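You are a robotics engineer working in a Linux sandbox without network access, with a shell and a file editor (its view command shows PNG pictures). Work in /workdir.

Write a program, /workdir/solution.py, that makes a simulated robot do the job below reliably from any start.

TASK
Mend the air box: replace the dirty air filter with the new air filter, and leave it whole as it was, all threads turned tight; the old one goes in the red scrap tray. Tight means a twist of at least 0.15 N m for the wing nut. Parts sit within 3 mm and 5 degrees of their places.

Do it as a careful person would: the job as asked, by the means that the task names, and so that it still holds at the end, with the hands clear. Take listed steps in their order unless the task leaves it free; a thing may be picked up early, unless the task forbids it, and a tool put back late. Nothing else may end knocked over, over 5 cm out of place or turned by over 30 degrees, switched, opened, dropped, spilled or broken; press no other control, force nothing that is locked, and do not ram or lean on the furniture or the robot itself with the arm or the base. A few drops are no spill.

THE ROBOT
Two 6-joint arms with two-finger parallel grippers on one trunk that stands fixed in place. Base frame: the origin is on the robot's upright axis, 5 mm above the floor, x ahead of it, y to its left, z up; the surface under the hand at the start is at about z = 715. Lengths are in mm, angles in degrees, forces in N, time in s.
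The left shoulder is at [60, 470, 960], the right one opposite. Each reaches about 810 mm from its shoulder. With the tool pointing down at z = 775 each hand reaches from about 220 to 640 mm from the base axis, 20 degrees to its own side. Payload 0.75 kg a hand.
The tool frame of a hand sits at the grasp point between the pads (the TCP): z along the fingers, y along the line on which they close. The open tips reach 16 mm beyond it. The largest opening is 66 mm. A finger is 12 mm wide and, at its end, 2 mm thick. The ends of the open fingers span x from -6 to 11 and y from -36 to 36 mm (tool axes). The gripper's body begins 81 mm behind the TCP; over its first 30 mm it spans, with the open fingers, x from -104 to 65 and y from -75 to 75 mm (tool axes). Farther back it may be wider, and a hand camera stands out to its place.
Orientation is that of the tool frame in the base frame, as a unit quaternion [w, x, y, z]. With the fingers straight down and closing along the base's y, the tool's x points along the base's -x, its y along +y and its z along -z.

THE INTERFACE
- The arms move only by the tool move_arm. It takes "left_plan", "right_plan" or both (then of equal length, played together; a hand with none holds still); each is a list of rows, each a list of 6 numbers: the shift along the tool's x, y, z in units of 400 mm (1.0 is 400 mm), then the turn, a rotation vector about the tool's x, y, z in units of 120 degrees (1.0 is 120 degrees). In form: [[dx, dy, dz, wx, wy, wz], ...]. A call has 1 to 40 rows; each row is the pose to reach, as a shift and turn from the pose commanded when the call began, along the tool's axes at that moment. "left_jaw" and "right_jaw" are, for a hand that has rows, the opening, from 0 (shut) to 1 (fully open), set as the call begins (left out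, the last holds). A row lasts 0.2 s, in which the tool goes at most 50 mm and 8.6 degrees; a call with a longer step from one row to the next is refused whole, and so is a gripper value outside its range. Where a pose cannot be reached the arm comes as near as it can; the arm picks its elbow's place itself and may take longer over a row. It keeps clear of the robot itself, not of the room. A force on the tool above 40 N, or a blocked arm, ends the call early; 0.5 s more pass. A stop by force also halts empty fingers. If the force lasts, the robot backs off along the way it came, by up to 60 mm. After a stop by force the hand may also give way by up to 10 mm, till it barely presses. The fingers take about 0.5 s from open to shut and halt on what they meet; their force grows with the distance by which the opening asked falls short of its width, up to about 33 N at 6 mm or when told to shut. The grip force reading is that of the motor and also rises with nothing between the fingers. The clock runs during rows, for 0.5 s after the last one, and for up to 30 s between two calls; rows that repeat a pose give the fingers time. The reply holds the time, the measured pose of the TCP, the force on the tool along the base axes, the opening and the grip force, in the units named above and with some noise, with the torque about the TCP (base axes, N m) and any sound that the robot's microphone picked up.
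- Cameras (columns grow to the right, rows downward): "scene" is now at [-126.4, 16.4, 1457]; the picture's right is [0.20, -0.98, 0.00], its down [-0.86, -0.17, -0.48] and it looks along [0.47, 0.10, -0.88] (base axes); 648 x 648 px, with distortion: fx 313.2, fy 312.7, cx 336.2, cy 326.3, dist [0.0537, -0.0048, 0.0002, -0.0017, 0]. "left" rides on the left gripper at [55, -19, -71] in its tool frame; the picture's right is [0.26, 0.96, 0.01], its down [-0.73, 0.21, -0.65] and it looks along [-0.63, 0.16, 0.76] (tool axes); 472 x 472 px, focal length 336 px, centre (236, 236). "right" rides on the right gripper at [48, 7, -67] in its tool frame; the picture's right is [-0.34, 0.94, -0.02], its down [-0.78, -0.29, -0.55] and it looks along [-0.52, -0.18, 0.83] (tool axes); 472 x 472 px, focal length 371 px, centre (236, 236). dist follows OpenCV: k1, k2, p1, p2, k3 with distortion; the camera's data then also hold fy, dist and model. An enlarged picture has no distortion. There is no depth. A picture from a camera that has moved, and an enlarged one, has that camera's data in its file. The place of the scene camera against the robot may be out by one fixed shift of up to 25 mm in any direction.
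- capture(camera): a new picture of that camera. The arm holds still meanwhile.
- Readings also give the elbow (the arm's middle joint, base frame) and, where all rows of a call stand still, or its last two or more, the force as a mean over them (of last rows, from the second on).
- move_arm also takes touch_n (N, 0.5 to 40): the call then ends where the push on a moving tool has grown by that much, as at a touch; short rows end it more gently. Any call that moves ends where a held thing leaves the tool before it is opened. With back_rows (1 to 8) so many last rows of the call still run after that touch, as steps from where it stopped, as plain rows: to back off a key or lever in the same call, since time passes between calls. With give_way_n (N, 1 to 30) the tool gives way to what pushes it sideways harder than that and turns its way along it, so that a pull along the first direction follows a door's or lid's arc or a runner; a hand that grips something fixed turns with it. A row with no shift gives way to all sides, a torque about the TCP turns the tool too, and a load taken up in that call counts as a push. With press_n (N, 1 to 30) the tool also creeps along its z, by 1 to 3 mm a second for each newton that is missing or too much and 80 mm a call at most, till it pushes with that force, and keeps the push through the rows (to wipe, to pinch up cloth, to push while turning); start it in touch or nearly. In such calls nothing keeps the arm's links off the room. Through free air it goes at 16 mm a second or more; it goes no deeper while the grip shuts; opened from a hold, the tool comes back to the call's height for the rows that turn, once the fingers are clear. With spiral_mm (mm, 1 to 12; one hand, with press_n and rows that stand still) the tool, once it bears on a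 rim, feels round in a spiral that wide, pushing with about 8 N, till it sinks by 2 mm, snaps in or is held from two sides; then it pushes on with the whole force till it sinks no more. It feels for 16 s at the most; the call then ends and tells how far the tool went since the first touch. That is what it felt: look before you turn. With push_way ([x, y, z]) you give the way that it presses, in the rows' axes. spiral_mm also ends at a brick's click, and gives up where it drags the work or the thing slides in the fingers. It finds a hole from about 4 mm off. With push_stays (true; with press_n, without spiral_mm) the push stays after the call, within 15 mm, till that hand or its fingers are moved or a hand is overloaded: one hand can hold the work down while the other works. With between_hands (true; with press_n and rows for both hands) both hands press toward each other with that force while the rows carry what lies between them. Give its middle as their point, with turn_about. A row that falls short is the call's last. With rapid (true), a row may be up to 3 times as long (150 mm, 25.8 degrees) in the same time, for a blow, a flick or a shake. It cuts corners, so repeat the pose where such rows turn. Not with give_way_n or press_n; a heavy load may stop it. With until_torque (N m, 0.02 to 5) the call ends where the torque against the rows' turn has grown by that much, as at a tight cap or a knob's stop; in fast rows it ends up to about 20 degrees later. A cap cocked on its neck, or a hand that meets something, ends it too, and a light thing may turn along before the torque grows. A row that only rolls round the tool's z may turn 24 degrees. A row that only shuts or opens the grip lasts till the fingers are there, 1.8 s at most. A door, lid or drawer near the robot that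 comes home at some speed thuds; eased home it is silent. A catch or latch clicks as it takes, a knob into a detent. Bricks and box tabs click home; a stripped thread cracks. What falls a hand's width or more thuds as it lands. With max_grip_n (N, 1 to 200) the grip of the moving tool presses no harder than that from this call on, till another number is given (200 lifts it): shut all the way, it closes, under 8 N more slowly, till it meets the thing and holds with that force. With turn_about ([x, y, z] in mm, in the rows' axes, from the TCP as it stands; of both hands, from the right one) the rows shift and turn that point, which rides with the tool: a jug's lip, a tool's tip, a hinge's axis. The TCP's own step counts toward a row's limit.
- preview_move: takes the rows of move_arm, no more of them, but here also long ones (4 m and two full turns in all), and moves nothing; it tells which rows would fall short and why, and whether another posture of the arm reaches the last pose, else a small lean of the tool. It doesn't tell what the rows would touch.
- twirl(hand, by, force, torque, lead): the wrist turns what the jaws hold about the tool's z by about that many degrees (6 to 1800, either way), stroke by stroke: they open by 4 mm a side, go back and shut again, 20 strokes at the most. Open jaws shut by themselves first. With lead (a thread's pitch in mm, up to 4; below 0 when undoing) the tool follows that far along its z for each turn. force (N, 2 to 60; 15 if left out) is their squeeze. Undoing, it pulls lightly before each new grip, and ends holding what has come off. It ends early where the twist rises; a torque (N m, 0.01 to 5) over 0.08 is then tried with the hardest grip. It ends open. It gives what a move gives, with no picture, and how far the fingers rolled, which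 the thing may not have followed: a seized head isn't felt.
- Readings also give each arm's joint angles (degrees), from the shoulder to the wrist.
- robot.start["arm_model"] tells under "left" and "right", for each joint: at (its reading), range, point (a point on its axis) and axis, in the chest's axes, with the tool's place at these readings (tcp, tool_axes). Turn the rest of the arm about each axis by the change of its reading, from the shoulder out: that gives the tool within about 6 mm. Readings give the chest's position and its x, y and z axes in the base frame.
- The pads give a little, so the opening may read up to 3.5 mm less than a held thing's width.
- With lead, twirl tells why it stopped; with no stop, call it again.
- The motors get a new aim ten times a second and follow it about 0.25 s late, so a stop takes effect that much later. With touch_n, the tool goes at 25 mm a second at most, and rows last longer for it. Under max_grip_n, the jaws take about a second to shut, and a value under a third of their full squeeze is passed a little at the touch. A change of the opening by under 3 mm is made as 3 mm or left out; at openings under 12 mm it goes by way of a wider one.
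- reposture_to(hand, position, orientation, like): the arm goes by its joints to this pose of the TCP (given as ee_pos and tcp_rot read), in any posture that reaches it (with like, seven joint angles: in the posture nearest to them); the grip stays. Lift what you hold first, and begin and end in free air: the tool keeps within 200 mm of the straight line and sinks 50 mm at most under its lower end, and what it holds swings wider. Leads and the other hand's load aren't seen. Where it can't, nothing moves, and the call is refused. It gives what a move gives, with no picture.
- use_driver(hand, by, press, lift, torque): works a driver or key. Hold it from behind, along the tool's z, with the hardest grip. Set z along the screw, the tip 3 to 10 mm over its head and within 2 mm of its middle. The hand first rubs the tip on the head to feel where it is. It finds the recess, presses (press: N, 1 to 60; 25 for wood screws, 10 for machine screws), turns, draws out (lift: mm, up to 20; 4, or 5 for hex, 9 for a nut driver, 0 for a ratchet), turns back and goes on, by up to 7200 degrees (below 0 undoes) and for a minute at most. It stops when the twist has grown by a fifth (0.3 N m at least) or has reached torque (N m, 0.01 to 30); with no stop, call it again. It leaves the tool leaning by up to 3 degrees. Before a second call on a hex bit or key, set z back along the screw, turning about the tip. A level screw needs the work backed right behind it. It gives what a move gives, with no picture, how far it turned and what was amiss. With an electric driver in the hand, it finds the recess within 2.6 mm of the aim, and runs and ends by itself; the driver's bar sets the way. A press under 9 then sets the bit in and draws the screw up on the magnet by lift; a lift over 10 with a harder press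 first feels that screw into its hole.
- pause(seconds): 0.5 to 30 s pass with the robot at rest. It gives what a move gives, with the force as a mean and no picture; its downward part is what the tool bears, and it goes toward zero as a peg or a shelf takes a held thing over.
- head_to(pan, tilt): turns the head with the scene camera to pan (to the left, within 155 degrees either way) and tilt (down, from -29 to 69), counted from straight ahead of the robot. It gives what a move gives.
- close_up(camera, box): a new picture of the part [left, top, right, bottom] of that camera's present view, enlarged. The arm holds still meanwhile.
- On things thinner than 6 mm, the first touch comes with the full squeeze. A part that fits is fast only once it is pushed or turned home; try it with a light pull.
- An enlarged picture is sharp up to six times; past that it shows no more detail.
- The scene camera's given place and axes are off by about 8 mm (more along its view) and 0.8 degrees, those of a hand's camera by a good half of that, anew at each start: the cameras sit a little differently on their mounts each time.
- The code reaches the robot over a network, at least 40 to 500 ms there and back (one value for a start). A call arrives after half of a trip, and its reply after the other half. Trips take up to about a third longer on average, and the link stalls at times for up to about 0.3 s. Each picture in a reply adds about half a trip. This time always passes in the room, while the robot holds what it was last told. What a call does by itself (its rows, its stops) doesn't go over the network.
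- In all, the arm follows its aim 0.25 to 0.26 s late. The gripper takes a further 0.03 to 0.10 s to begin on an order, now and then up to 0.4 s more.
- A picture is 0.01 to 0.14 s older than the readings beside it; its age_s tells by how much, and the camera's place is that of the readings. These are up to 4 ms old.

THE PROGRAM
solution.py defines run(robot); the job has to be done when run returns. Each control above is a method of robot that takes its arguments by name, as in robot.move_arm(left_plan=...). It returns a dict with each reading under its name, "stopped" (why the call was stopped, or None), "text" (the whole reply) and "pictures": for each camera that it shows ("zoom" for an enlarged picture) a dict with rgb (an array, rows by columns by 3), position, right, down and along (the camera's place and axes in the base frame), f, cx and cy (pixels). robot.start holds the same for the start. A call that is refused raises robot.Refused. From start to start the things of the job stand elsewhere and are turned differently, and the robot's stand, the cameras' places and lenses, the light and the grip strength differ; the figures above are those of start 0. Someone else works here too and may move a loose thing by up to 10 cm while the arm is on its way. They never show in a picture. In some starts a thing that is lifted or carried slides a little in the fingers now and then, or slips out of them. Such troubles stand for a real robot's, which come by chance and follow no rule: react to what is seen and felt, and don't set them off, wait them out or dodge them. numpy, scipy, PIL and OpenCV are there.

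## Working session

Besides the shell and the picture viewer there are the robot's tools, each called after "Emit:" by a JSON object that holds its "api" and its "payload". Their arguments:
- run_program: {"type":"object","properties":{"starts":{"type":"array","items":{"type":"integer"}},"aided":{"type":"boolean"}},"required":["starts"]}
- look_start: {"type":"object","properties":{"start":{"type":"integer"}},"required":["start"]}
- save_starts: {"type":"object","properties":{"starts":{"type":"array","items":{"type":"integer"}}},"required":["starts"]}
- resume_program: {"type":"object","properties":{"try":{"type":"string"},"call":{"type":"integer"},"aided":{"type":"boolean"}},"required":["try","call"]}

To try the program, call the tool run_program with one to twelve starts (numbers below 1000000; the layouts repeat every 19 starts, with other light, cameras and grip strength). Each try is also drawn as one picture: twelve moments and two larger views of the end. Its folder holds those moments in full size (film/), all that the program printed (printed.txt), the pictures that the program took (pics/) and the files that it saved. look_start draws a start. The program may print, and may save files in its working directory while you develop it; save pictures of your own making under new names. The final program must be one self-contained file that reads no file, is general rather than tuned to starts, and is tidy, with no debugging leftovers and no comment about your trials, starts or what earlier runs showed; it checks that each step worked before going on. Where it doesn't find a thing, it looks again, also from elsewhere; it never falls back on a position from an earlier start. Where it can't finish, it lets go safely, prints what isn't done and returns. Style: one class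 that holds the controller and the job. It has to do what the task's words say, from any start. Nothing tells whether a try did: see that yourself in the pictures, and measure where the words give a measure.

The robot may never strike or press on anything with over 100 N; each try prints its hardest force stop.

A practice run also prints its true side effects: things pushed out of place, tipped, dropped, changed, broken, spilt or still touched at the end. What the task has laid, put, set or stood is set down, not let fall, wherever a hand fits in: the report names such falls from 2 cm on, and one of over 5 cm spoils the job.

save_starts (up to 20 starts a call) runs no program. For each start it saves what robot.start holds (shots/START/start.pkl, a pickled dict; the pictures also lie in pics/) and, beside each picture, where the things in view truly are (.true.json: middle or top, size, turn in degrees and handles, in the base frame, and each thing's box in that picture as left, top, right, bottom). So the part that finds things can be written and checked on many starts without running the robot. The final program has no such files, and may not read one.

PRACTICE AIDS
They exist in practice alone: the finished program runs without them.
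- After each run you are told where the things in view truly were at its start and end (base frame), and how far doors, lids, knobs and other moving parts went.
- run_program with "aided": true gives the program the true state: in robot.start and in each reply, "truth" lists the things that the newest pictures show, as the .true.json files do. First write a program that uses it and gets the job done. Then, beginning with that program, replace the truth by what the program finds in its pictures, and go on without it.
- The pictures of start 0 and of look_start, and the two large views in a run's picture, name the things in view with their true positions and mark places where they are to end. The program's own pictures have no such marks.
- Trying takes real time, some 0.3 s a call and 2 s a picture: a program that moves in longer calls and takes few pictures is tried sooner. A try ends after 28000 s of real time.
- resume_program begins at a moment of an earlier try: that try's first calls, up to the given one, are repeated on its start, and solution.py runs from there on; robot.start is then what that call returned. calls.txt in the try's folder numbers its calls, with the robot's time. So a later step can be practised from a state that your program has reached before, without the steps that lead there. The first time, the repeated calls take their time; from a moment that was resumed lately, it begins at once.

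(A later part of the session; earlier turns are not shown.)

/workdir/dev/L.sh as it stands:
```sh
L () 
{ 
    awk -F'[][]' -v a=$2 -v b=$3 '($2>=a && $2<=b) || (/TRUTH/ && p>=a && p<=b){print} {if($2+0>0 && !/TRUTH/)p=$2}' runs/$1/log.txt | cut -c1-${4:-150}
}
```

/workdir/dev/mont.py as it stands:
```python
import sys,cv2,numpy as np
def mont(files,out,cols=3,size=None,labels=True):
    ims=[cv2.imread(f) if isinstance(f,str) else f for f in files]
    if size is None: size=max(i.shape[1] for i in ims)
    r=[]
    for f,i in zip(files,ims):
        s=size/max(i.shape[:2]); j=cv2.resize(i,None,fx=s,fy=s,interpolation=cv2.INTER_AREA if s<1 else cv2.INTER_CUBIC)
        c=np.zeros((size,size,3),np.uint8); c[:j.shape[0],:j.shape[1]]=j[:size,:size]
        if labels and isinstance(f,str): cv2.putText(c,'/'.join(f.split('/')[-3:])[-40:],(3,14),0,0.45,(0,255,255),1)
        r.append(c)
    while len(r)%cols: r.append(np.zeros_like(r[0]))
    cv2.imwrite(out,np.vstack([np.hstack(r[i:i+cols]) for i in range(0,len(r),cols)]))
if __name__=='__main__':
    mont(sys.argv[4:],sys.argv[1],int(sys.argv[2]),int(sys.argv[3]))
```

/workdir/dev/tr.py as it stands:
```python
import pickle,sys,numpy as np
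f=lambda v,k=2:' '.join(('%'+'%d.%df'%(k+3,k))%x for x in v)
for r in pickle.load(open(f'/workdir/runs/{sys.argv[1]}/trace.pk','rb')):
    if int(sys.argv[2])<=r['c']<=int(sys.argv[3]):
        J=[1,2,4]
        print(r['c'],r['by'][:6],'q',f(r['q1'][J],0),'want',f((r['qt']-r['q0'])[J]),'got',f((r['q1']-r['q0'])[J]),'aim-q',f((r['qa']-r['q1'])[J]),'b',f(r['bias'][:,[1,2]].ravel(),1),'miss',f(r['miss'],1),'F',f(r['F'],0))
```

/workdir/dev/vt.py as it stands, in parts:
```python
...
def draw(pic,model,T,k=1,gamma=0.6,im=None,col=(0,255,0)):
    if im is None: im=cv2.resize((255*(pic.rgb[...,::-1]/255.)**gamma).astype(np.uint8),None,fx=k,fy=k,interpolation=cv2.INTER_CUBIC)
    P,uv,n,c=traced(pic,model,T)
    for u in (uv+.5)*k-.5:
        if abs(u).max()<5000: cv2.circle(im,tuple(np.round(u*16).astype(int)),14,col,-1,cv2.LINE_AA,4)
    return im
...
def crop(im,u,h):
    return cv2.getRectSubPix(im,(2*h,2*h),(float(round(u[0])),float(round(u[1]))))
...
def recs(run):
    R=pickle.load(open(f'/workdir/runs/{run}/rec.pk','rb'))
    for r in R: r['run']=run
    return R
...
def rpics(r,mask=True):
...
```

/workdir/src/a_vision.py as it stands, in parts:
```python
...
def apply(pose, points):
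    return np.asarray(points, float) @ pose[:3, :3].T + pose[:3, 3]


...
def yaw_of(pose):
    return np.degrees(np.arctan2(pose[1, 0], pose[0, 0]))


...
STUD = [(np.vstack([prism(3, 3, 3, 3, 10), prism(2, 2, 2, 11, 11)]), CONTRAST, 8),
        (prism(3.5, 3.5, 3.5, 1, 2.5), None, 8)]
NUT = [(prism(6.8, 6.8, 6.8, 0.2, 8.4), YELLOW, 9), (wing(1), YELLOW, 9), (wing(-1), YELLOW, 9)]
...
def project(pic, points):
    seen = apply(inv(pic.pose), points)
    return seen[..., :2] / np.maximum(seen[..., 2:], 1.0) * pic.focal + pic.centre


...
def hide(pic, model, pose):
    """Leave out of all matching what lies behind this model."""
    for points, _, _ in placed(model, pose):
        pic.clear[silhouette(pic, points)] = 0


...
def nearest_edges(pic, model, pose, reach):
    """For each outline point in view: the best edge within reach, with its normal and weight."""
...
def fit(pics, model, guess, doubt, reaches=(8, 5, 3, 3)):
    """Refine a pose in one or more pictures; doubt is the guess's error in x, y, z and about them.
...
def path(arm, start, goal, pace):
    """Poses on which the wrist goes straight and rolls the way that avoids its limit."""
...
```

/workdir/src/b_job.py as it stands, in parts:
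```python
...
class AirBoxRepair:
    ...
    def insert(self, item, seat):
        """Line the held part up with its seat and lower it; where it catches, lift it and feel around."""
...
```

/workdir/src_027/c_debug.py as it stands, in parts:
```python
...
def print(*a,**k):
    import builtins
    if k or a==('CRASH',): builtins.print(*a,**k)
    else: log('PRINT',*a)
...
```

View /tmp/m.png

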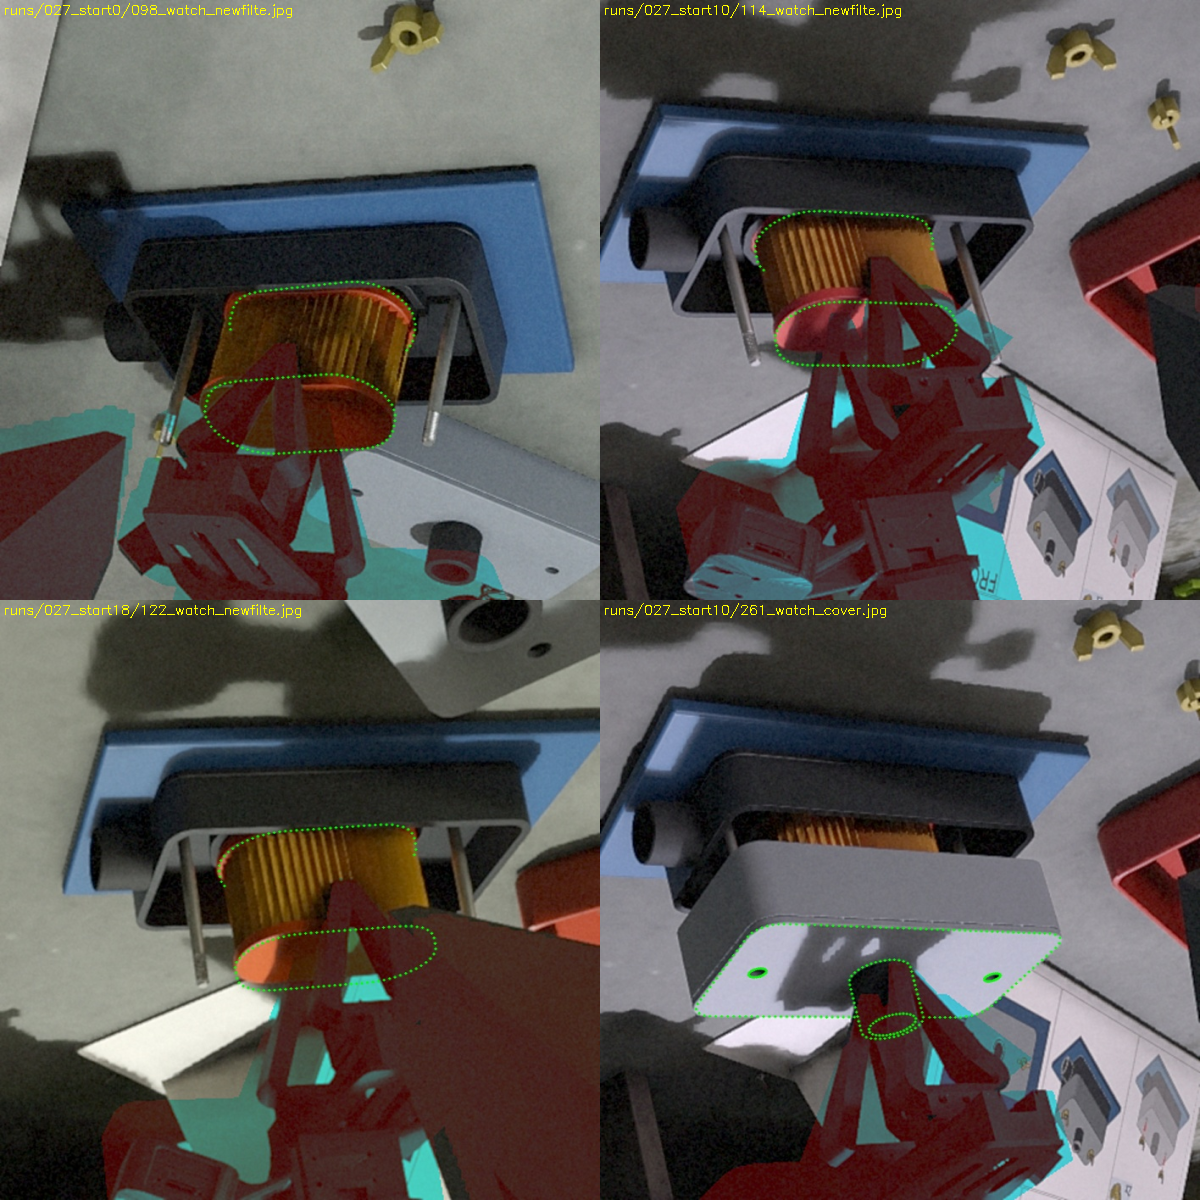

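```bash
cd /workdir && . dev/L.sh; L 027_start0 596 720 170 | grep -v "registered_\|wfit_box"
```

```text
[597]   #163 sight_firstnut l q 0.88 [320.3 139.9 710.7 -120.1 0.6] chg [0 0.6 -2.6 0.5 0.1 -2.7] 
[600]   #164 sight_firstnut l q 0.87 [320.1 139.2 711.8 -120.8 0.3] chg [-0.4 0.2 1.2 0.2 -0.3 5.3] 
[610]   grip 12.3 33.1 [322.1 142.3 731.2]
[611] insert first wing nut left t 811.1
[614]   #165 sight_hold_firstnut l q 0.73 [3.2 0 17.9 1.5 179.6] chg [-0.8 0 -1.4 0 0.4 1.5] 
[614]   sight_hold True [3.1 0 -0.6] tilt [0 0.4]
[615]   #167 watch_firstnut s q 0.56 [377.1 43.6 828.4 -126.9 0.4] chg [-7.6 4.2 0 0 0 -0.7] 
[615]   #168 wfit_stud s q 0.78 [385.5 37.8 795.4 40 0] chg [0.2 -0.6 0 0 0 0] 
[616]   #170 watch_firstnut r q 0.69 [376.5 46 828.4 -126.1 0.4] chg [-8.2 6.6 0 0 0 0.1] 
[616]   #171 wfit_stud r q 0.71 [385.7 38.5 795.4 39.8 0] chg [0.5 -0.1 0 0 0 0] 
[616]   observe True [-3.6 10.4 27.9 -166.6 0.1] true [-5.3 10.8 30.1 16 0] link [-8.9 4.9 0.9]
[618]   #173 watch_firstnut s q 0.59 [384.3 38.6 826.1 -125.4 0.6] chg [0.8 -0.8 0 0 0 -0.3] 
[618]   #174 wfit_stud s q 0.83 [385.6 37.8 795.4 40 0] chg [0.3 -0.7 0 0 0 0] 
[619]   #176 watch_firstnut r q 0.73 [383.9 39.3 826.1 -124.7 0.6] chg [0.4 -0.1 0 0 0 0.4] 
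[619]   #177 wfit_stud r q 0.57 [385.8 38.3 795.4 39.9 0] chg [0.6 -0.2 0 0 0 0] 
[619]   observe True [-0.8 1.7 24.9 -165.1 0.6] true [-2.4 1.8 26.1 18 1] link [-9 4.7 1.2]
[624]   #179 watch_firstnut s q 0.59 [385.5 37.6 809.4 -125.2 0.1] chg [0.5 -0.7 0 0 0 -0.3] 
[624]   #180 wfit_stud s q 0.00 [385.3 38.5 795.4 40 0] chg [0 0 0 0 0 0] 
[625]   #182 watch_firstnut r q 0.72 [385 38 809.4 -124.4 0.1] chg [0 -0.3 0 0 0 0.6] 
[625]   #183 wfit_stud r q 0.60 [385.7 38.4 795.4 39.8 0] chg [0.5 -0.1 0 0 0 0] 
[625]   observe True [-1 -0.3 8.5 -164.8 0.4] true [-2.3 0.4 10.1 18 1] link [-9.1 4.2 1.7]
[628]   #185 watch_firstnut s q 0.59 [385.6 38.6 809 -125.2 0.1] chg [0.7 -0.1 0 0 0 -0.3] 
[628]   #186 wfit_stud s q 0.00 [385.2 38.5 795.4 40 0] chg [0 0 0 0 0 0] 
[629]   #188 watch_firstnut r q 0.71 [385.3 38.6 809 -124.4 0.1] chg [0.4 -0.1 0 0 0 0.5] 
[629]   #189 wfit_stud r q 0.67 [385.7 38.3 795.4 39.8 0] chg [0.5 -0.1 0 0 0 0] 
[629]   observe True [-0.1 0.2 7.9 -164.8 0.2] true [-1.6 1.2 9.1 18 1] link [-9.1 4.1 2]
[631]   lower 4.6 xy [0.7 -1] [1.2, -2.8, 12.8]
[632]   #190 sight_hold_firstnut l q 0.79 [3.4 -0.3 17.3 1 179.6] chg [0.1 -0.3 -0.6 0 -0.8 -0.4] 
[632]   sight_hold True [3.5 -0.3 -1.2] tilt [0 -0.4]
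[633]   #192 watch_firstnut s q 0.48 [386.1 37.1 806.6 -124.9 0.8] chg [0 -0.1 0 0 0 -0.2] 
[634]   #194 watch_firstnut r q 0.73 [386 36.2 806.6 -124.5 0.8] chg [-0.1 -1 0 0 0 0.3] 
[634]   #195 wfit_stud r q 0.00 [385.3 38.4 795.4 39.9 0] chg [0 0 0 0 0 0] 
[634]   observe True [-0.7 -2 5.1 -164.5 0.8] true [-1.5 -0.2 5.1 18 1] link [-9.1 3.5 1.9]
[643]   settle poor [-0.7 1.6 1.9 -0.3 -0.1 -0.1]
[644]   #197 watch_firstnut s q 0.50 [384.4 40.6 807.5 -125.1 0.4] chg [0.1 0.5 0 0 0 -0.2] 
[645]   #199 watch_firstnut r q 0.76 [384.3 40.2 807.5 -124.7 0.4] chg [0.1 0 0 0 0 0.2] 
[645]   #200 wfit_stud r q 0.62 [385.7 38.4 795.4 39.8 0] chg [0.5 -0.2 0 0 0 0] 
[645]   observe True [0.1 2.2 6.1 -164.6 0.3] true [-1.1 3.4 6.1 17 2] link [-9.4 3.7 2]
[653]   #202 watch_firstnut s q 0.54 [386.5 39.7 809.3 -125.7 0.4] chg [0.9 0.5 0 0 0 -0.4] 
[654]   #204 watch_firstnut r q 0.73 [386.4 39.6 809.3 -125.3 0.4] chg [0.8 0.4 0 0 0 0] 
[654]   #205 wfit_stud r q 0.70 [385.7 38.2 795.4 39.8 0] chg [0.6 -0.2 0 0 0 0] 
[654]   observe True [1.3 0.5 8 -165.2 0.4] true [-0.2 1.3 8.1 16 2] link [-9.1 4.2 2.1]
[659]   #207 watch_firstnut s q 0.52 [385.3 38.3 809.6 -125.7 0.1] chg [0.2 -0.4 0 0 0 -0.6] 
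[660]   #209 watch_firstnut r q 0.72 [385.3 37.8 809.6 -125.2 0.1] chg [0.2 -0.8 0 0 0 -0.1] 
[660]   #210 wfit_stud r q 0.44 [385.6 38.3 795.4 39.8 0] chg [0.5 -0.2 0 0 0 0] 
[660]   observe True [-0.1 -0.5 8.1 -165.1 0.1] true [-1.6 1.2 9.1 17 2] link [-8.7 3.6 2]
[662]   lower 5.3 xy [1.4 -1.5] [3.3, -2.1, 7.5]
[663]   #211 sight_hold_firstnut l q 0.67 [3.6 -0.4 17 0.8 179.6] chg [0.2 -0.1 -0.3 0 0 -0.2] 
[663]   #212 sight_hold_firstnut l q 0.81 [-2.1 0 26.8 13.9 173.8] chg [1.9 0.9 13.6 -5.6 17.8 22.2] 
[663]   sight_hold True [-0.1 0.2 8.4] tilt [0.4 -6.2]
[664]   #214 watch_firstnut s q 0.37 [389.1 41.8 797.2 -138.6 5.9] chg [-0.3 0.3 0 0 0 -0.6] 
[665]   #216 watch_firstnut r q 0.55 [389 41 797.2 -138.1 5.9] chg [-0.5 -0.6 0 0 0 -0.1] 
[665]   observe False [5.1 -0.4 -4.2 -177.9 5.9] true [-1.5 -0.2 6.1 17 2] link [-8.6 3.7 2]
[667] screw_on first wing nut left t 867.9
[670]   #217 sight_firstnut l q 0.29 [390.8 34.6 794.9 143 0] chg [-6.7 -3 -0.3 0 0 -78.6] 
[670]   #218 sight_firstnut l q 0.41 [387.7 25.5 795 -108 0] chg [-9.8 -12 -0.2 0 0 30.4] 
[670] !! screw_on InterruptedError('the first wing nut is not where it was') 
      TRUTH [('black air box', [344.0, -10.0, 760.0], -140.0, 0), ('new air filter', [345.0, -9.0, 757.0], -137.0, 0), ('grey air box cover', [343.0, -9.0, 788.0], -140.0
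[670] PRINT Starting over, as the first wing nut is not where it was.
[673] find first wing nut left t 875.4
[686]   #225 seek_firstnut slr q 0.21 [383.8 40.5 792.6 -138.9 4.5] chg [-13.7 3 -2.6 -2.8 -3.5 -0.5] 
[692]   #226 seek_firstnut slr q 0.00 [412.5 -82.4 713.4 -138.4 0] chg [0 0 0 0 0 0] 
[695]   #227 seek_firstnut slr q 0.24 [259.1 -69.7 725.1 -78.8 88.8] chg [-10.9 -9.8 11.7 16.6 89.1 34.8] 
[698]   #228 seek_firstnut slr q 0.00 [410 162.6 713.4 -138.4 0] chg [0 0 0 0 0 0] 
[701]   #229 seek_firstnut slr q 0.07 [392.9 -63.4 720.4 145 92.8] chg [-12.1 -1 7 -96.1 6.8 -46.2] 
[707]   #230 seek_firstnut slr q 0.95 [378.9 34.1 804 -89.7 121.4] chg [6.4 -1 10.7 -50.4 -113 28.5] 
[707]   find astray [-8.7 1.5 4.7 -129.7 121.4] true [-14.3 7.9 -7.9 51 122]
[707] fasten first wing nut left t 881.9
[707] transfer first wing nut box left t 881.9
[713]   route first wing nut left lean 80 [334.2 160 716.6 -90 30] astray
[714] close_in first wing nut 50 left t 910.0
[717]   #237 sight_firstnut l q 0.95 [390.1 29.5 808 -88.1 123.4] chg [11.2 -4.6 4 0 -2.1 -1.4] 
[720]   #238 sight_firstnut l q 0.93 [390.7 29.7 808.3 -87.6 124.2] chg [0.5 0.2 0.2 -0.9 -0.7 6.5] 
```

```bash
cd /workdir && d=runs/027_start0; python3 dev/mont.py /tmp/m.png 2 650 $d/207_*.jpg $d/209_*.jpg $d/211_*.jpg $d/212_*.jpg; python3 dev/tr.py 027_start0 619 662
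```

```text
620 lower q  49  55  78 want  0.11  0.56 -1.24 got  0.11  0.58 -1.43 aim-q -0.47  0.23 -0.13 b  0.0  0.2 -0.2  0.2 miss -0.1 -0.8 -0.2 F   3  -5   4
621 lower q  49  55  78 want  0.26  0.26 -0.35 got  0.19  0.27 -0.28 aim-q -0.40  0.24 -0.40 b  0.0  0.2 -0.2  0.2 miss  0.4  0.5  0.6 F   1  -2   4
622 lower q  50  56  77 want  0.34  0.24 -0.61 got  0.44  0.12 -0.43 aim-q -0.57  0.38 -0.51 b  0.0  0.2 -0.2  0.2 miss -0.5 -0.1 -0.3 F   3  -3   4
623 settle q  50  56  76 want  0.26  0.43 -0.84 got  0.30  0.36 -0.79 aim-q -0.50  0.32 -0.38 b  0.0  0.2 -0.2  0.2 miss -0.4 -0.3 -0.0 F   2  -4   5
626 settle q  50  56  76 want -0.04  0.16 -0.10 got -0.02  0.43 -0.38 aim-q -3.03  0.01 -0.07 b  0.0  0.2 -0.2  0.2 miss -0.4  0.2 -1.5 F   6  -8  -6
627 settle q  50  56  76 want -0.01 -0.28  0.28 got  0.00 -0.23  0.28 aim-q -1.77 -0.69  0.18 b  0.0  0.1 -0.2  0.1 miss -0.3  0.1 -0.4 F  -8  10  -2
630 lower q  50  56  76 want  0.36  0.18 -0.55 got  0.39 -0.12  0.01 aim-q -0.52  0.45 -0.78 b -0.0  0.1 -0.2  0.1 miss -0.6  0.2  1.3 F  -6   8   6
631 lower q  50  56  76 want  0.31  0.53 -1.13 got  0.02 -0.04 -0.46 aim-q -0.21  0.72 -0.89 b -0.0  0.1 -0.2  0.1 miss  0.7 -1.0  5.6 F   1  -3  13
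635 insert q  50  56  77 want -0.36 -0.28  0.64 got -0.40 -0.21  0.95 aim-q -2.99 -0.73 -0.14 b -0.0  0.1 -0.2  0.1 miss -1.0  0.9  0.1 F  -1   3  -8
636 settle q  49  57  76 want -0.32  1.03 -1.05 got -0.63  1.41 -1.26 aim-q -2.71 -0.23 -0.01 b -0.0  0.1 -0.2  0.1 miss -0.8 -0.1  1.1 F  14 -20  -3
637 settle q  49  57  76 want  0.31 -0.38  0.21 got  0.08 -0.08  0.02 aim-q -0.20 -1.05  0.41 b  0.1  0.1 -0.1 -0.1 miss -0.7 -0.2  0.7 F -12  16   1
638 settle q  49  57  76 want  0.23 -0.30  0.19 got -0.01  0.02 -0.01 aim-q -0.09 -1.20  0.51 b  0.2 -0.1 -0.0 -0.1 miss -0.5  0.0  0.7 F  -4   4   2
639 settle q  49  57  76 want  0.24 -0.32  0.20 got  0.00  0.00  0.00 aim-q  0.02 -1.34  0.60 b  0.2 -0.2  0.1 -0.2 miss -0.5  0.0  0.7 F  -4   3   2
640 settle q  50  56  77 want  0.24 -0.32  0.20 got  0.86 -1.31  1.10 aim-q -0.74 -0.17 -0.41 b  0.3 -0.4  0.2 -0.2 miss  0.4 -0.1 -1.0 F  -8   9   2
641 settle q  50  57  76 want -0.63  0.99 -0.90 got -0.66  0.93 -0.71 aim-q -2.82 -0.03 -0.31 b  0.2 -0.1 -0.1 -0.1 miss  0.4  0.6  0.7 F  16 -20  -2
642 settle q  50  57  75 want  0.03  0.06 -0.19 got -0.07  0.58 -0.57 aim-q -0.27 -0.59  0.17 b  0.2 -0.1 -0.1 -0.1 miss -1.1  0.4 -1.6 F   1  -0   3
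643 settle q  50  57  76 want  0.10 -0.52  0.38 got  0.12 -0.17  0.36 aim-q -0.35 -1.34  0.27 b  0.2 -0.2 -0.0 -0.3 miss -1.0  1.4 -1.9 F  -9  14   2
646 settle q  50  57  76 want  0.10 -0.59  0.17 got  0.01 -0.64  0.17 aim-q -0.25 -1.10  0.27 b  0.2 -0.3 -0.1 -0.4 miss  1.2  0.3  1.1 F -15  17   1
647 settle q  50  57  76 want  0.09  0.05  0.00 got  0.05  0.04 -0.20 aim-q -0.26 -0.35  0.31 b  0.2 -0.3 -0.0 -0.4 miss  0.4 -0.8  0.4 F   4  -5   4
648 settle q  50  57  76 want  0.04  0.01  0.20 got  0.04  0.02  0.05 aim-q -0.28 -0.75  0.45 b  0.2 -0.3  0.0 -0.4 miss -0.1 -0.7 -0.1 F  -4   4   2
649 settle q  50  56  76 want -0.00 -0.01  0.15 got  0.06 -0.09  0.38 aim-q -1.61 -0.67  0.14 b  0.2 -0.3  0.0 -0.4 miss -0.0  0.7 -0.2 F  -7   8  -3
650 settle q  50  57  76 want -0.06  0.08 -0.24 got  0.01  0.01 -0.02 aim-q -2.88 -0.28 -0.23 b  0.2 -0.3 -0.0 -0.4 miss -0.0  0.7 -0.3 F  -1   1  -5
651 settle q  50  56  76 want -0.07  0.07 -0.22 got  0.04 -0.07  0.04 aim-q -2.95 -0.17 -0.37 b  0.2 -0.3 -0.0 -0.3 miss -0.8 -0.1 -0.3 F  -2   4  -6
652 settle q  50  57  76 want -0.10  0.14 -0.25 got -0.14  0.24 -0.30 aim-q -2.86 -0.35 -0.19 b  0.1 -0.3 -0.0 -0.3 miss  0.3  0.5 -0.1 F   7 -11  -4
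655 settle q  50  56  76 want  0.12 -0.24  0.11 got  0.45 -0.93  0.32 aim-q -0.65 -0.40 -0.03 b  0.1 -0.3 -0.0 -0.3 miss  1.3 -1.4  0.3 F -14  18   0
656 settle q  50  56  76 want -0.33  0.69 -0.21 got -0.26  0.38 -0.23 aim-q -3.01  0.14 -0.23 b  0.1 -0.0 -0.2 -0.2 miss  0.3 -1.6  0.9 F  15 -20  -3
657 settle q  50  57  76 want -0.07  0.31  0.02 got -0.23  0.41 -0.18 aim-q -2.81 -0.13  0.12 b  0.0  0.0 -0.2 -0.1 miss -0.2 -0.9  1.1 F  14 -20  -2
658 settle q  50  57  76 want  0.17 -0.10  0.20 got  0.07  0.06  0.10 aim-q -0.35 -0.93  0.23 b  0.1  0.0 -0.2 -0.1 miss -0.2  0.1  0.2 F -13  18   1
661 lower q  50  57  75 want  0.25  0.43 -0.63 got  0.08  0.41 -0.72 aim-q -0.24 -0.08 -0.09 b  0.1 -0.0 -0.1 -0.1 miss  0.7 -0.5  1.7 F   3  -5   4
662 lower q  50  57  75 want  0.52  0.25 -0.49 got  0.18 -0.37  0.06 aim-q -0.07  0.51 -0.73 b  0.1 -0.0 -0.1 -0.1 miss  1.4 -1.5  6.3 F   3  -2   8
```

View /tmp/m.png

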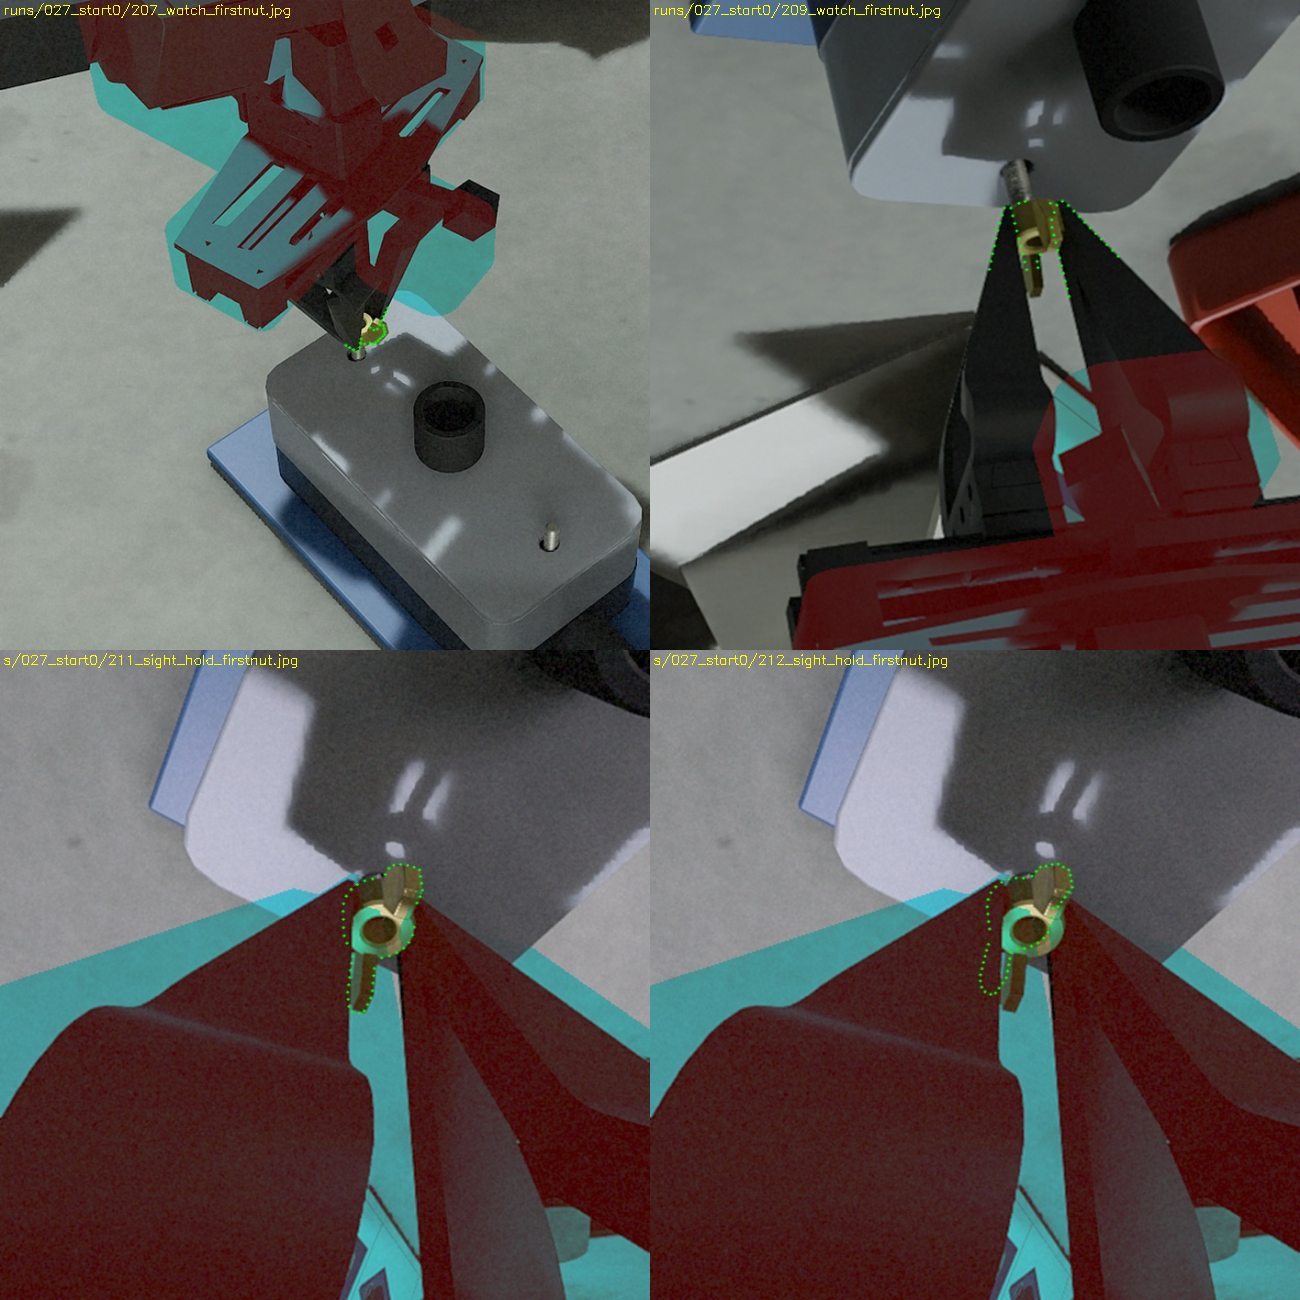

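```bash
cd /workdir && cat > /tmp/a.py <<'E'
import sys; sys.path.insert(0,'/workdir/dev')
from vt import *
R=recs('027_start0')
ims=[]
for n in (176,209,173,207):
    r=R[n]; p=rpics(r)[0]; s=R[n+1] if R[n+1]['tag']=='wfit_stud' else None
    k=5 if n in(176,209) else 7
    im=draw(p,r['model'],r['T'],k,0.5); im=draw(p,NUT,r['T'],k,0.5,im=im,col=(255,255,0))
    if s: im=draw(p,STUD,s['T'],k,.5,im=im,col=(0,0,255))
    u=(project(p,apply(r['T'],[0,0,-8 if n<200 else 0]))+.5)*k
    ims.append(crop(im,u,330))
cv2.imwrite('/tmp/m.png',np.vstack([np.hstack(ims[:2]),np.hstack(ims[2:])]))
E
python3 /tmp/a.py
```

```text
(no output)
```

View /tmp/m.png

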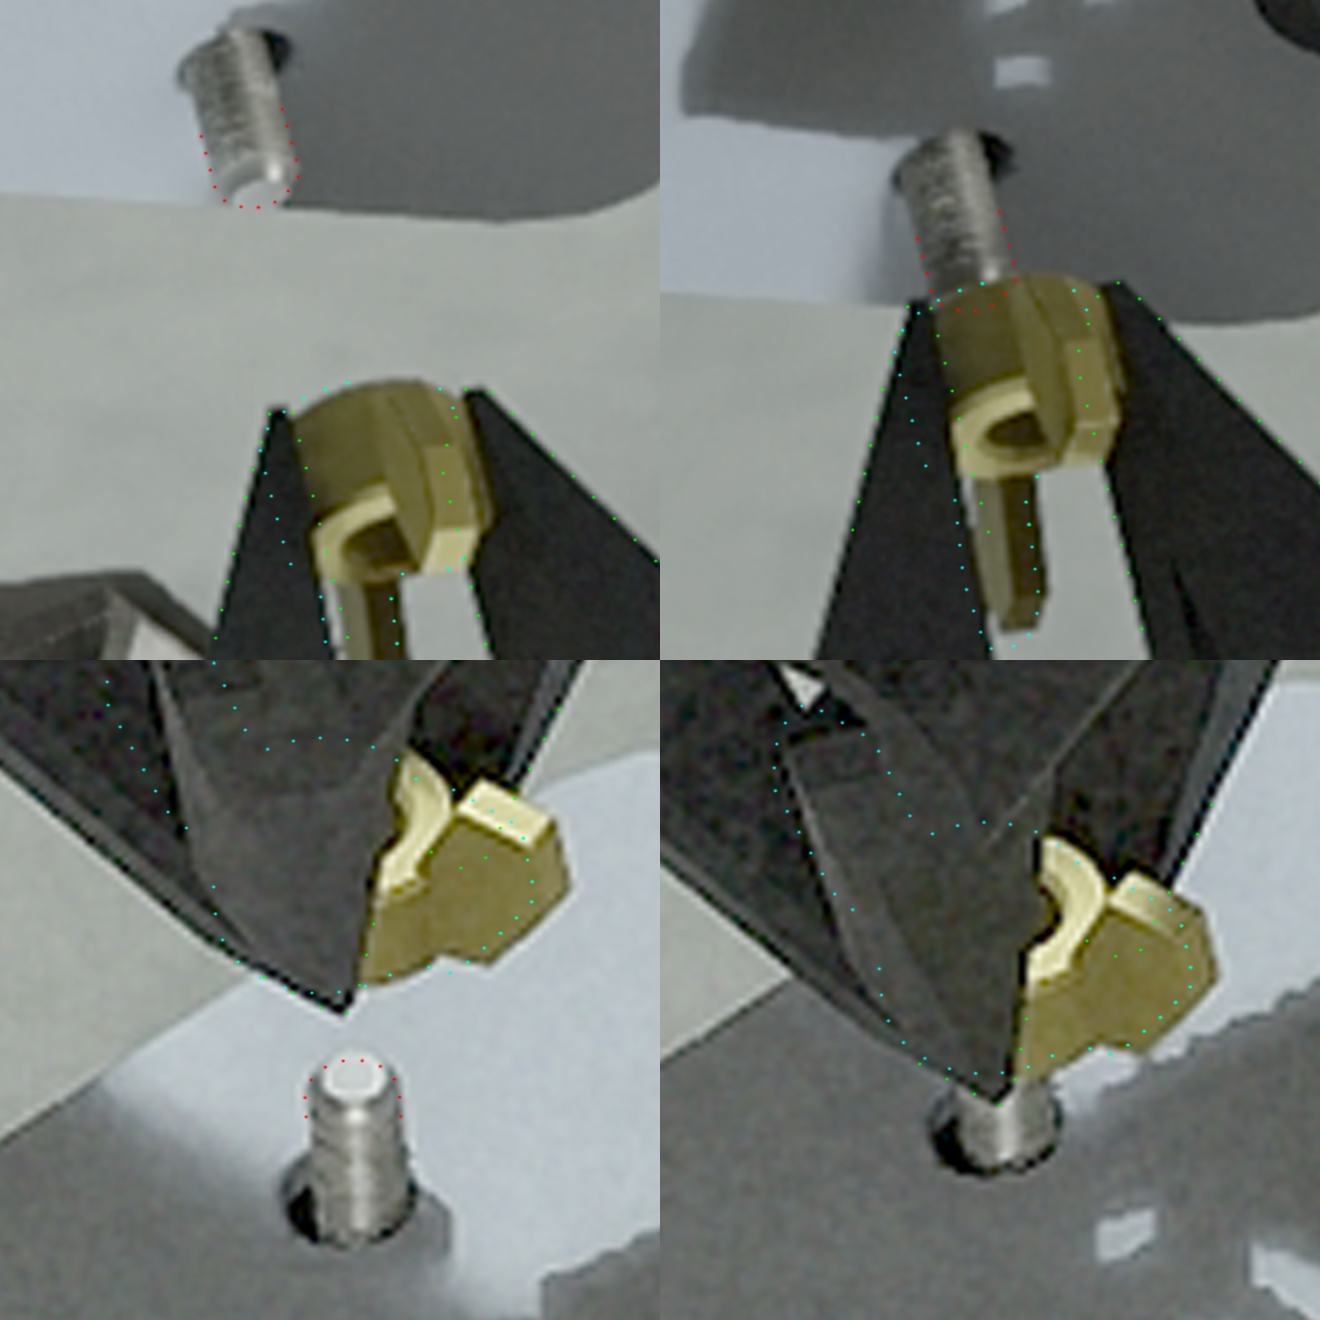

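```bash
cd /workdir && cat > dev/rn.py <<'E'
import sys; sys.path.insert(0,'/workdir/dev')
from vt import *
cv2.setNumThreads(1)
np.set_printoptions(precision=1)
def camof(r):
    c=r['pics'][0]['cam'][:3,3]; return 's' if c[2]>1300 else 'l' if c[1]>0 else 'r'
flat=[.01]*3; ims=[]
for run in sys.argv[1:]:
    R=recs(run); print(run); last=None
    for i,r in enumerate(R):
        if r['tag'] in ('watch_firstnut','watch_secondnu'):
            p=rpics(r)[0]; T=r['T']; hand=r['model'][3:]
            near=min((hand[:2],hand[2:]),key=lambda f:norm(apply(T,f[0][0]).mean(0)-p.pose[:3,3]))
            hide(p,near,T)
            N,q=fit([p],NUT,T,[1.5,1.5,*flat,2],(8,5,3,3))
            def d(X):
                e=(X-T)[:3,3]; ray=(T-p.pose)[:3,3]; ray/=norm(ray); return e-ray*(ray@e)
            print('  ',r['n'],r['tag'][6:9],camof(r),'q %.2f -> %.2f'%(r['q'],q),d(N),'%.1f'%(yaw_of(N)-yaw_of(T)),len(nearest_edges(p,NUT,N,3)[0]))
            key=(run,r['tag'],camof(r))
            k=2200/p.focal*norm((T-p.pose)[:3,3])/300
            im=draw(p,NUT,N,k,0.5); u=(project(p,apply(N,[0,0,6]))+.5)*k
            ims.append((key,crop(im,u,140)))
D=dict(ims); v=list(D.values()); v+=[v[0]*0]*(-len(v)%6)
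cv2.imwrite('/tmp/m.png',np.vstack([np.hstack(v[i:i+6]) for i in range(0,len(v),6)]))
E
python3 dev/rn.py 027_start{0,10,11,12,15}
```

```text
027_start0
   167 fir s q 0.56 -> 0.84 [ 0.3 -2.1  0.1] 0.6 17
   170 fir r q 0.69 -> 0.86 [-0.6  0.4  0.4] 0.9 12
   173 fir s q 0.59 -> 0.84 [ 0.3 -2.1  0.1] 0.6 17
   176 fir r q 0.73 -> 0.75 [-0.6  0.3  0.2] 0.8 14
   179 fir s q 0.59 -> 0.85 [ 0.2 -2.   0.1] 0.8 18
   182 fir r q 0.72 -> 0.80 [-0.6  0.4  0.4] 0.1 8
   185 fir s q 0.59 -> 0.90 [ 0.3 -2.1  0.1] 1.2 18
   188 fir r q 0.71 -> 0.73 [-0.7  0.3  0.2] 0.1 9
   192 fir s q 0.48 -> 0.85 [-0.1 -1.7 -0.2] 0.6 18
   194 fir r q 0.73 -> 0.73 [-0.9  0.2 -0. ] -0.1 9
   197 fir s q 0.50 -> 0.84 [-0.  -1.6 -0.1] 0.7 17
   199 fir r q 0.76 -> 0.64 [-0.9  0.2 -0.1] 0.1 9
   202 fir s q 0.54 -> 0.84 [-0.  -1.5 -0.1] 0.9 17
   204 fir r q 0.73 -> 0.70 [-1.   0.2 -0.1] -0.1 8
   207 fir s q 0.52 -> 0.84 [-0.  -1.5 -0.1] 1.0 17
   209 fir r q 0.72 -> 0.75 [-1.   0.3 -0. ] -0.3 9
   214 fir s q 0.37 -> 0.16 [-0.5  0.9 -0.3] -0.5 20
   216 fir r q 0.55 -> 0.20 [ 0.3 -0.3 -0.4] -0.1 25
027_start10
   573 fir s q 0.47 -> 0.81 [-0. -0. -0.] 0.0 14
   575 fir r q 0.65 -> 0.92 [-0. -0. -0.] -1.3 24
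   578 fir s q 0.66 -> 0.88 [-1.2  0.8 -0.7] 0.4 14
   581 fir r q 0.71 -> 0.85 [-0.1  0.  -0. ] -1.4 24
   584 fir s q 0.67 -> 0.82 [-1.2  0.8 -0.7] 0.3 15
   587 fir r q 0.66 -> 0.88 [-0.1 -0.  -0.1] -1.7 22
   591 fir s q 0.55 -> 0.88 [-0.8  1.  -0.4] 0.2 15
   593 fir r q 0.71 -> 0.88 [-0.  0.  0.] -1.0 24
   627 sec s q 0.69 -> 0.80 [-0.5 -0.8 -0.6] 0.4 18
   630 sec r q 0.68 -> 0.78 [-0.2 -0.3 -0.6] 0.4 20
   633 sec s q 0.60 -> 0.81 [-0.4 -1.  -0.5] -0.0 18
   636 sec r q 0.75 -> 0.86 [-0.3 -0.3 -0.8] -0.3 19
   640 sec s q 0.62 -> 0.80 [ 0.9 -1.4  0.6] 0.6 18
   643 sec r q 0.77 -> 0.85 [-0.3 -0.3 -0.7] -0.1 18
027_start11
   184 fir s q 0.70 -> 0.85 [ 0.   0.1 -0. ] 0.4 19
   187 fir l q 0.69 -> 0.85 [ 0.5 -0.1  0.6] -1.2 25
   190 fir s q 0.80 -> 0.89 [-0.1  0.2 -0.1] -0.3 16
   193 fir l q 0.54 -> 0.75 [ 0. -0.  0.] -0.5 30
   196 fir s q 0.81 -> 0.84 [ 0. -0.  0.] -0.4 17
   199 fir l q 0.43 -> 0.66 [ 0. -0.  0.] -0.1 34
   233 sec s q 0.64 -> 0.72 [ 0.   0.1 -0. ] 0.1 16
   236 sec l q 0.60 -> 0.72 [-0.1 -0.  -0. ] 0.2 34
   239 sec s q 0.64 -> 0.84 [ 0.4 -1.1  0.7] 0.2 17
   242 sec l q 0.56 -> 0.77 [-0. -0. -0.] 0.3 33
   246 sec s q 0.65 -> 0.84 [ 0.3 -1.2  0.7] 0.4 17
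   249 sec l q 0.58 -> 0.92 [-0.  0. -0.] 0.1 24
027_start12
   234 fir s q 0.58 -> 0.89 [-0.1 -1.1 -0.1] -0.1 17
   237 fir l q 0.51 -> 0.81 [-0.   0.  -0.1] 0.7 20
   239 fir s q 0.58 -> 0.89 [-0.4 -1.3 -0.2] -0.4 16
   242 fir l q 0.48 -> 0.78 [-1.1 -1.   1. ] -0.4 15
   245 fir s q 0.62 -> 0.83 [-0.  -1.3  0. ] 0.3 16
   248 fir l q 0.50 -> 0.74 [-0.1  0.  -0.1] 0.5 17
   281 sec s q 0.69 -> 0.83 [-0.1 -0.4 -0. ] 0.2 21
   284 sec l q 0.49 -> 0.85 [-1.3 -1.3  1.4] 0.6 24
   286 sec s q 0.65 -> 0.83 [-0.3 -0.8 -0.1] -0.0 21
   289 sec l q 0.42 -> 0.84 [-1.5 -1.3  1.3] 0.5 23
   292 sec s q 0.69 -> 0.83 [-0.  -0.1 -0. ] 0.2 22
   295 sec l q 0.53 -> 0.84 [-0.7 -0.7  0.7] 0.5 23
   297 sec s q 0.73 -> 0.84 [-0.  -0.4  0.1] 0.5 17
   300 sec l q 0.55 -> 0.76 [-0.5 -0.4  0.4] -0.3 22
   303 sec s q 0.72 -> 0.83 [ 0.1 -0.2  0.1] 1.0 22
   306 sec l q 0.51 -> 0.80 [-0.1 -0.1  0.1] 0.1 23
027_start15
   172 fir s q 0.56 -> 0.88 [-0.3  0.9 -0.2] 0.0 15
   175 fir r q 0.66 -> 0.84 [0.1 0.1 0.1] -0.4 17
   178 fir s q 0.58 -> 0.88 [-0.4  0.9 -0.3] -0.3 15
   181 fir r q 0.68 -> 0.89 [-0.2  0.1  0.1] -0.2 16
   185 fir s q 0.58 -> 0.88 [-0.4  1.3 -0.2] 0.1 15
   188 fir r q 0.44 -> 0.82 [0.  0.  0.1] 0.4 17
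   221 sec s q 0.54 -> 0.83 [-1.6 -0.6 -1.2] -0.3 16
   223 sec l q 0.50 -> 0.89 [-1.3 -0.5  0.4] 0.1 17
   225 sec s q 0.54 -> 0.88 [-1.5 -0.7 -1.1] -0.6 15
   227 sec l q 0.58 -> 0.89 [-1.5 -0.8  0.8] -0.1 16
   230 sec s q 0.50 -> 0.88 [-1.3 -0.7 -0.9] -0.9 15
   232 sec l q 0.53 -> 0.84 [-1.4 -0.6  0.6] 0.1 17
   235 sec s q 0.52 -> 0.88 [-0.5 -0.9 -0.3] -0.8 15
   237 sec l q 0.62 -> 0.81 [-0.  -0.   0.1] 0.2 22
```

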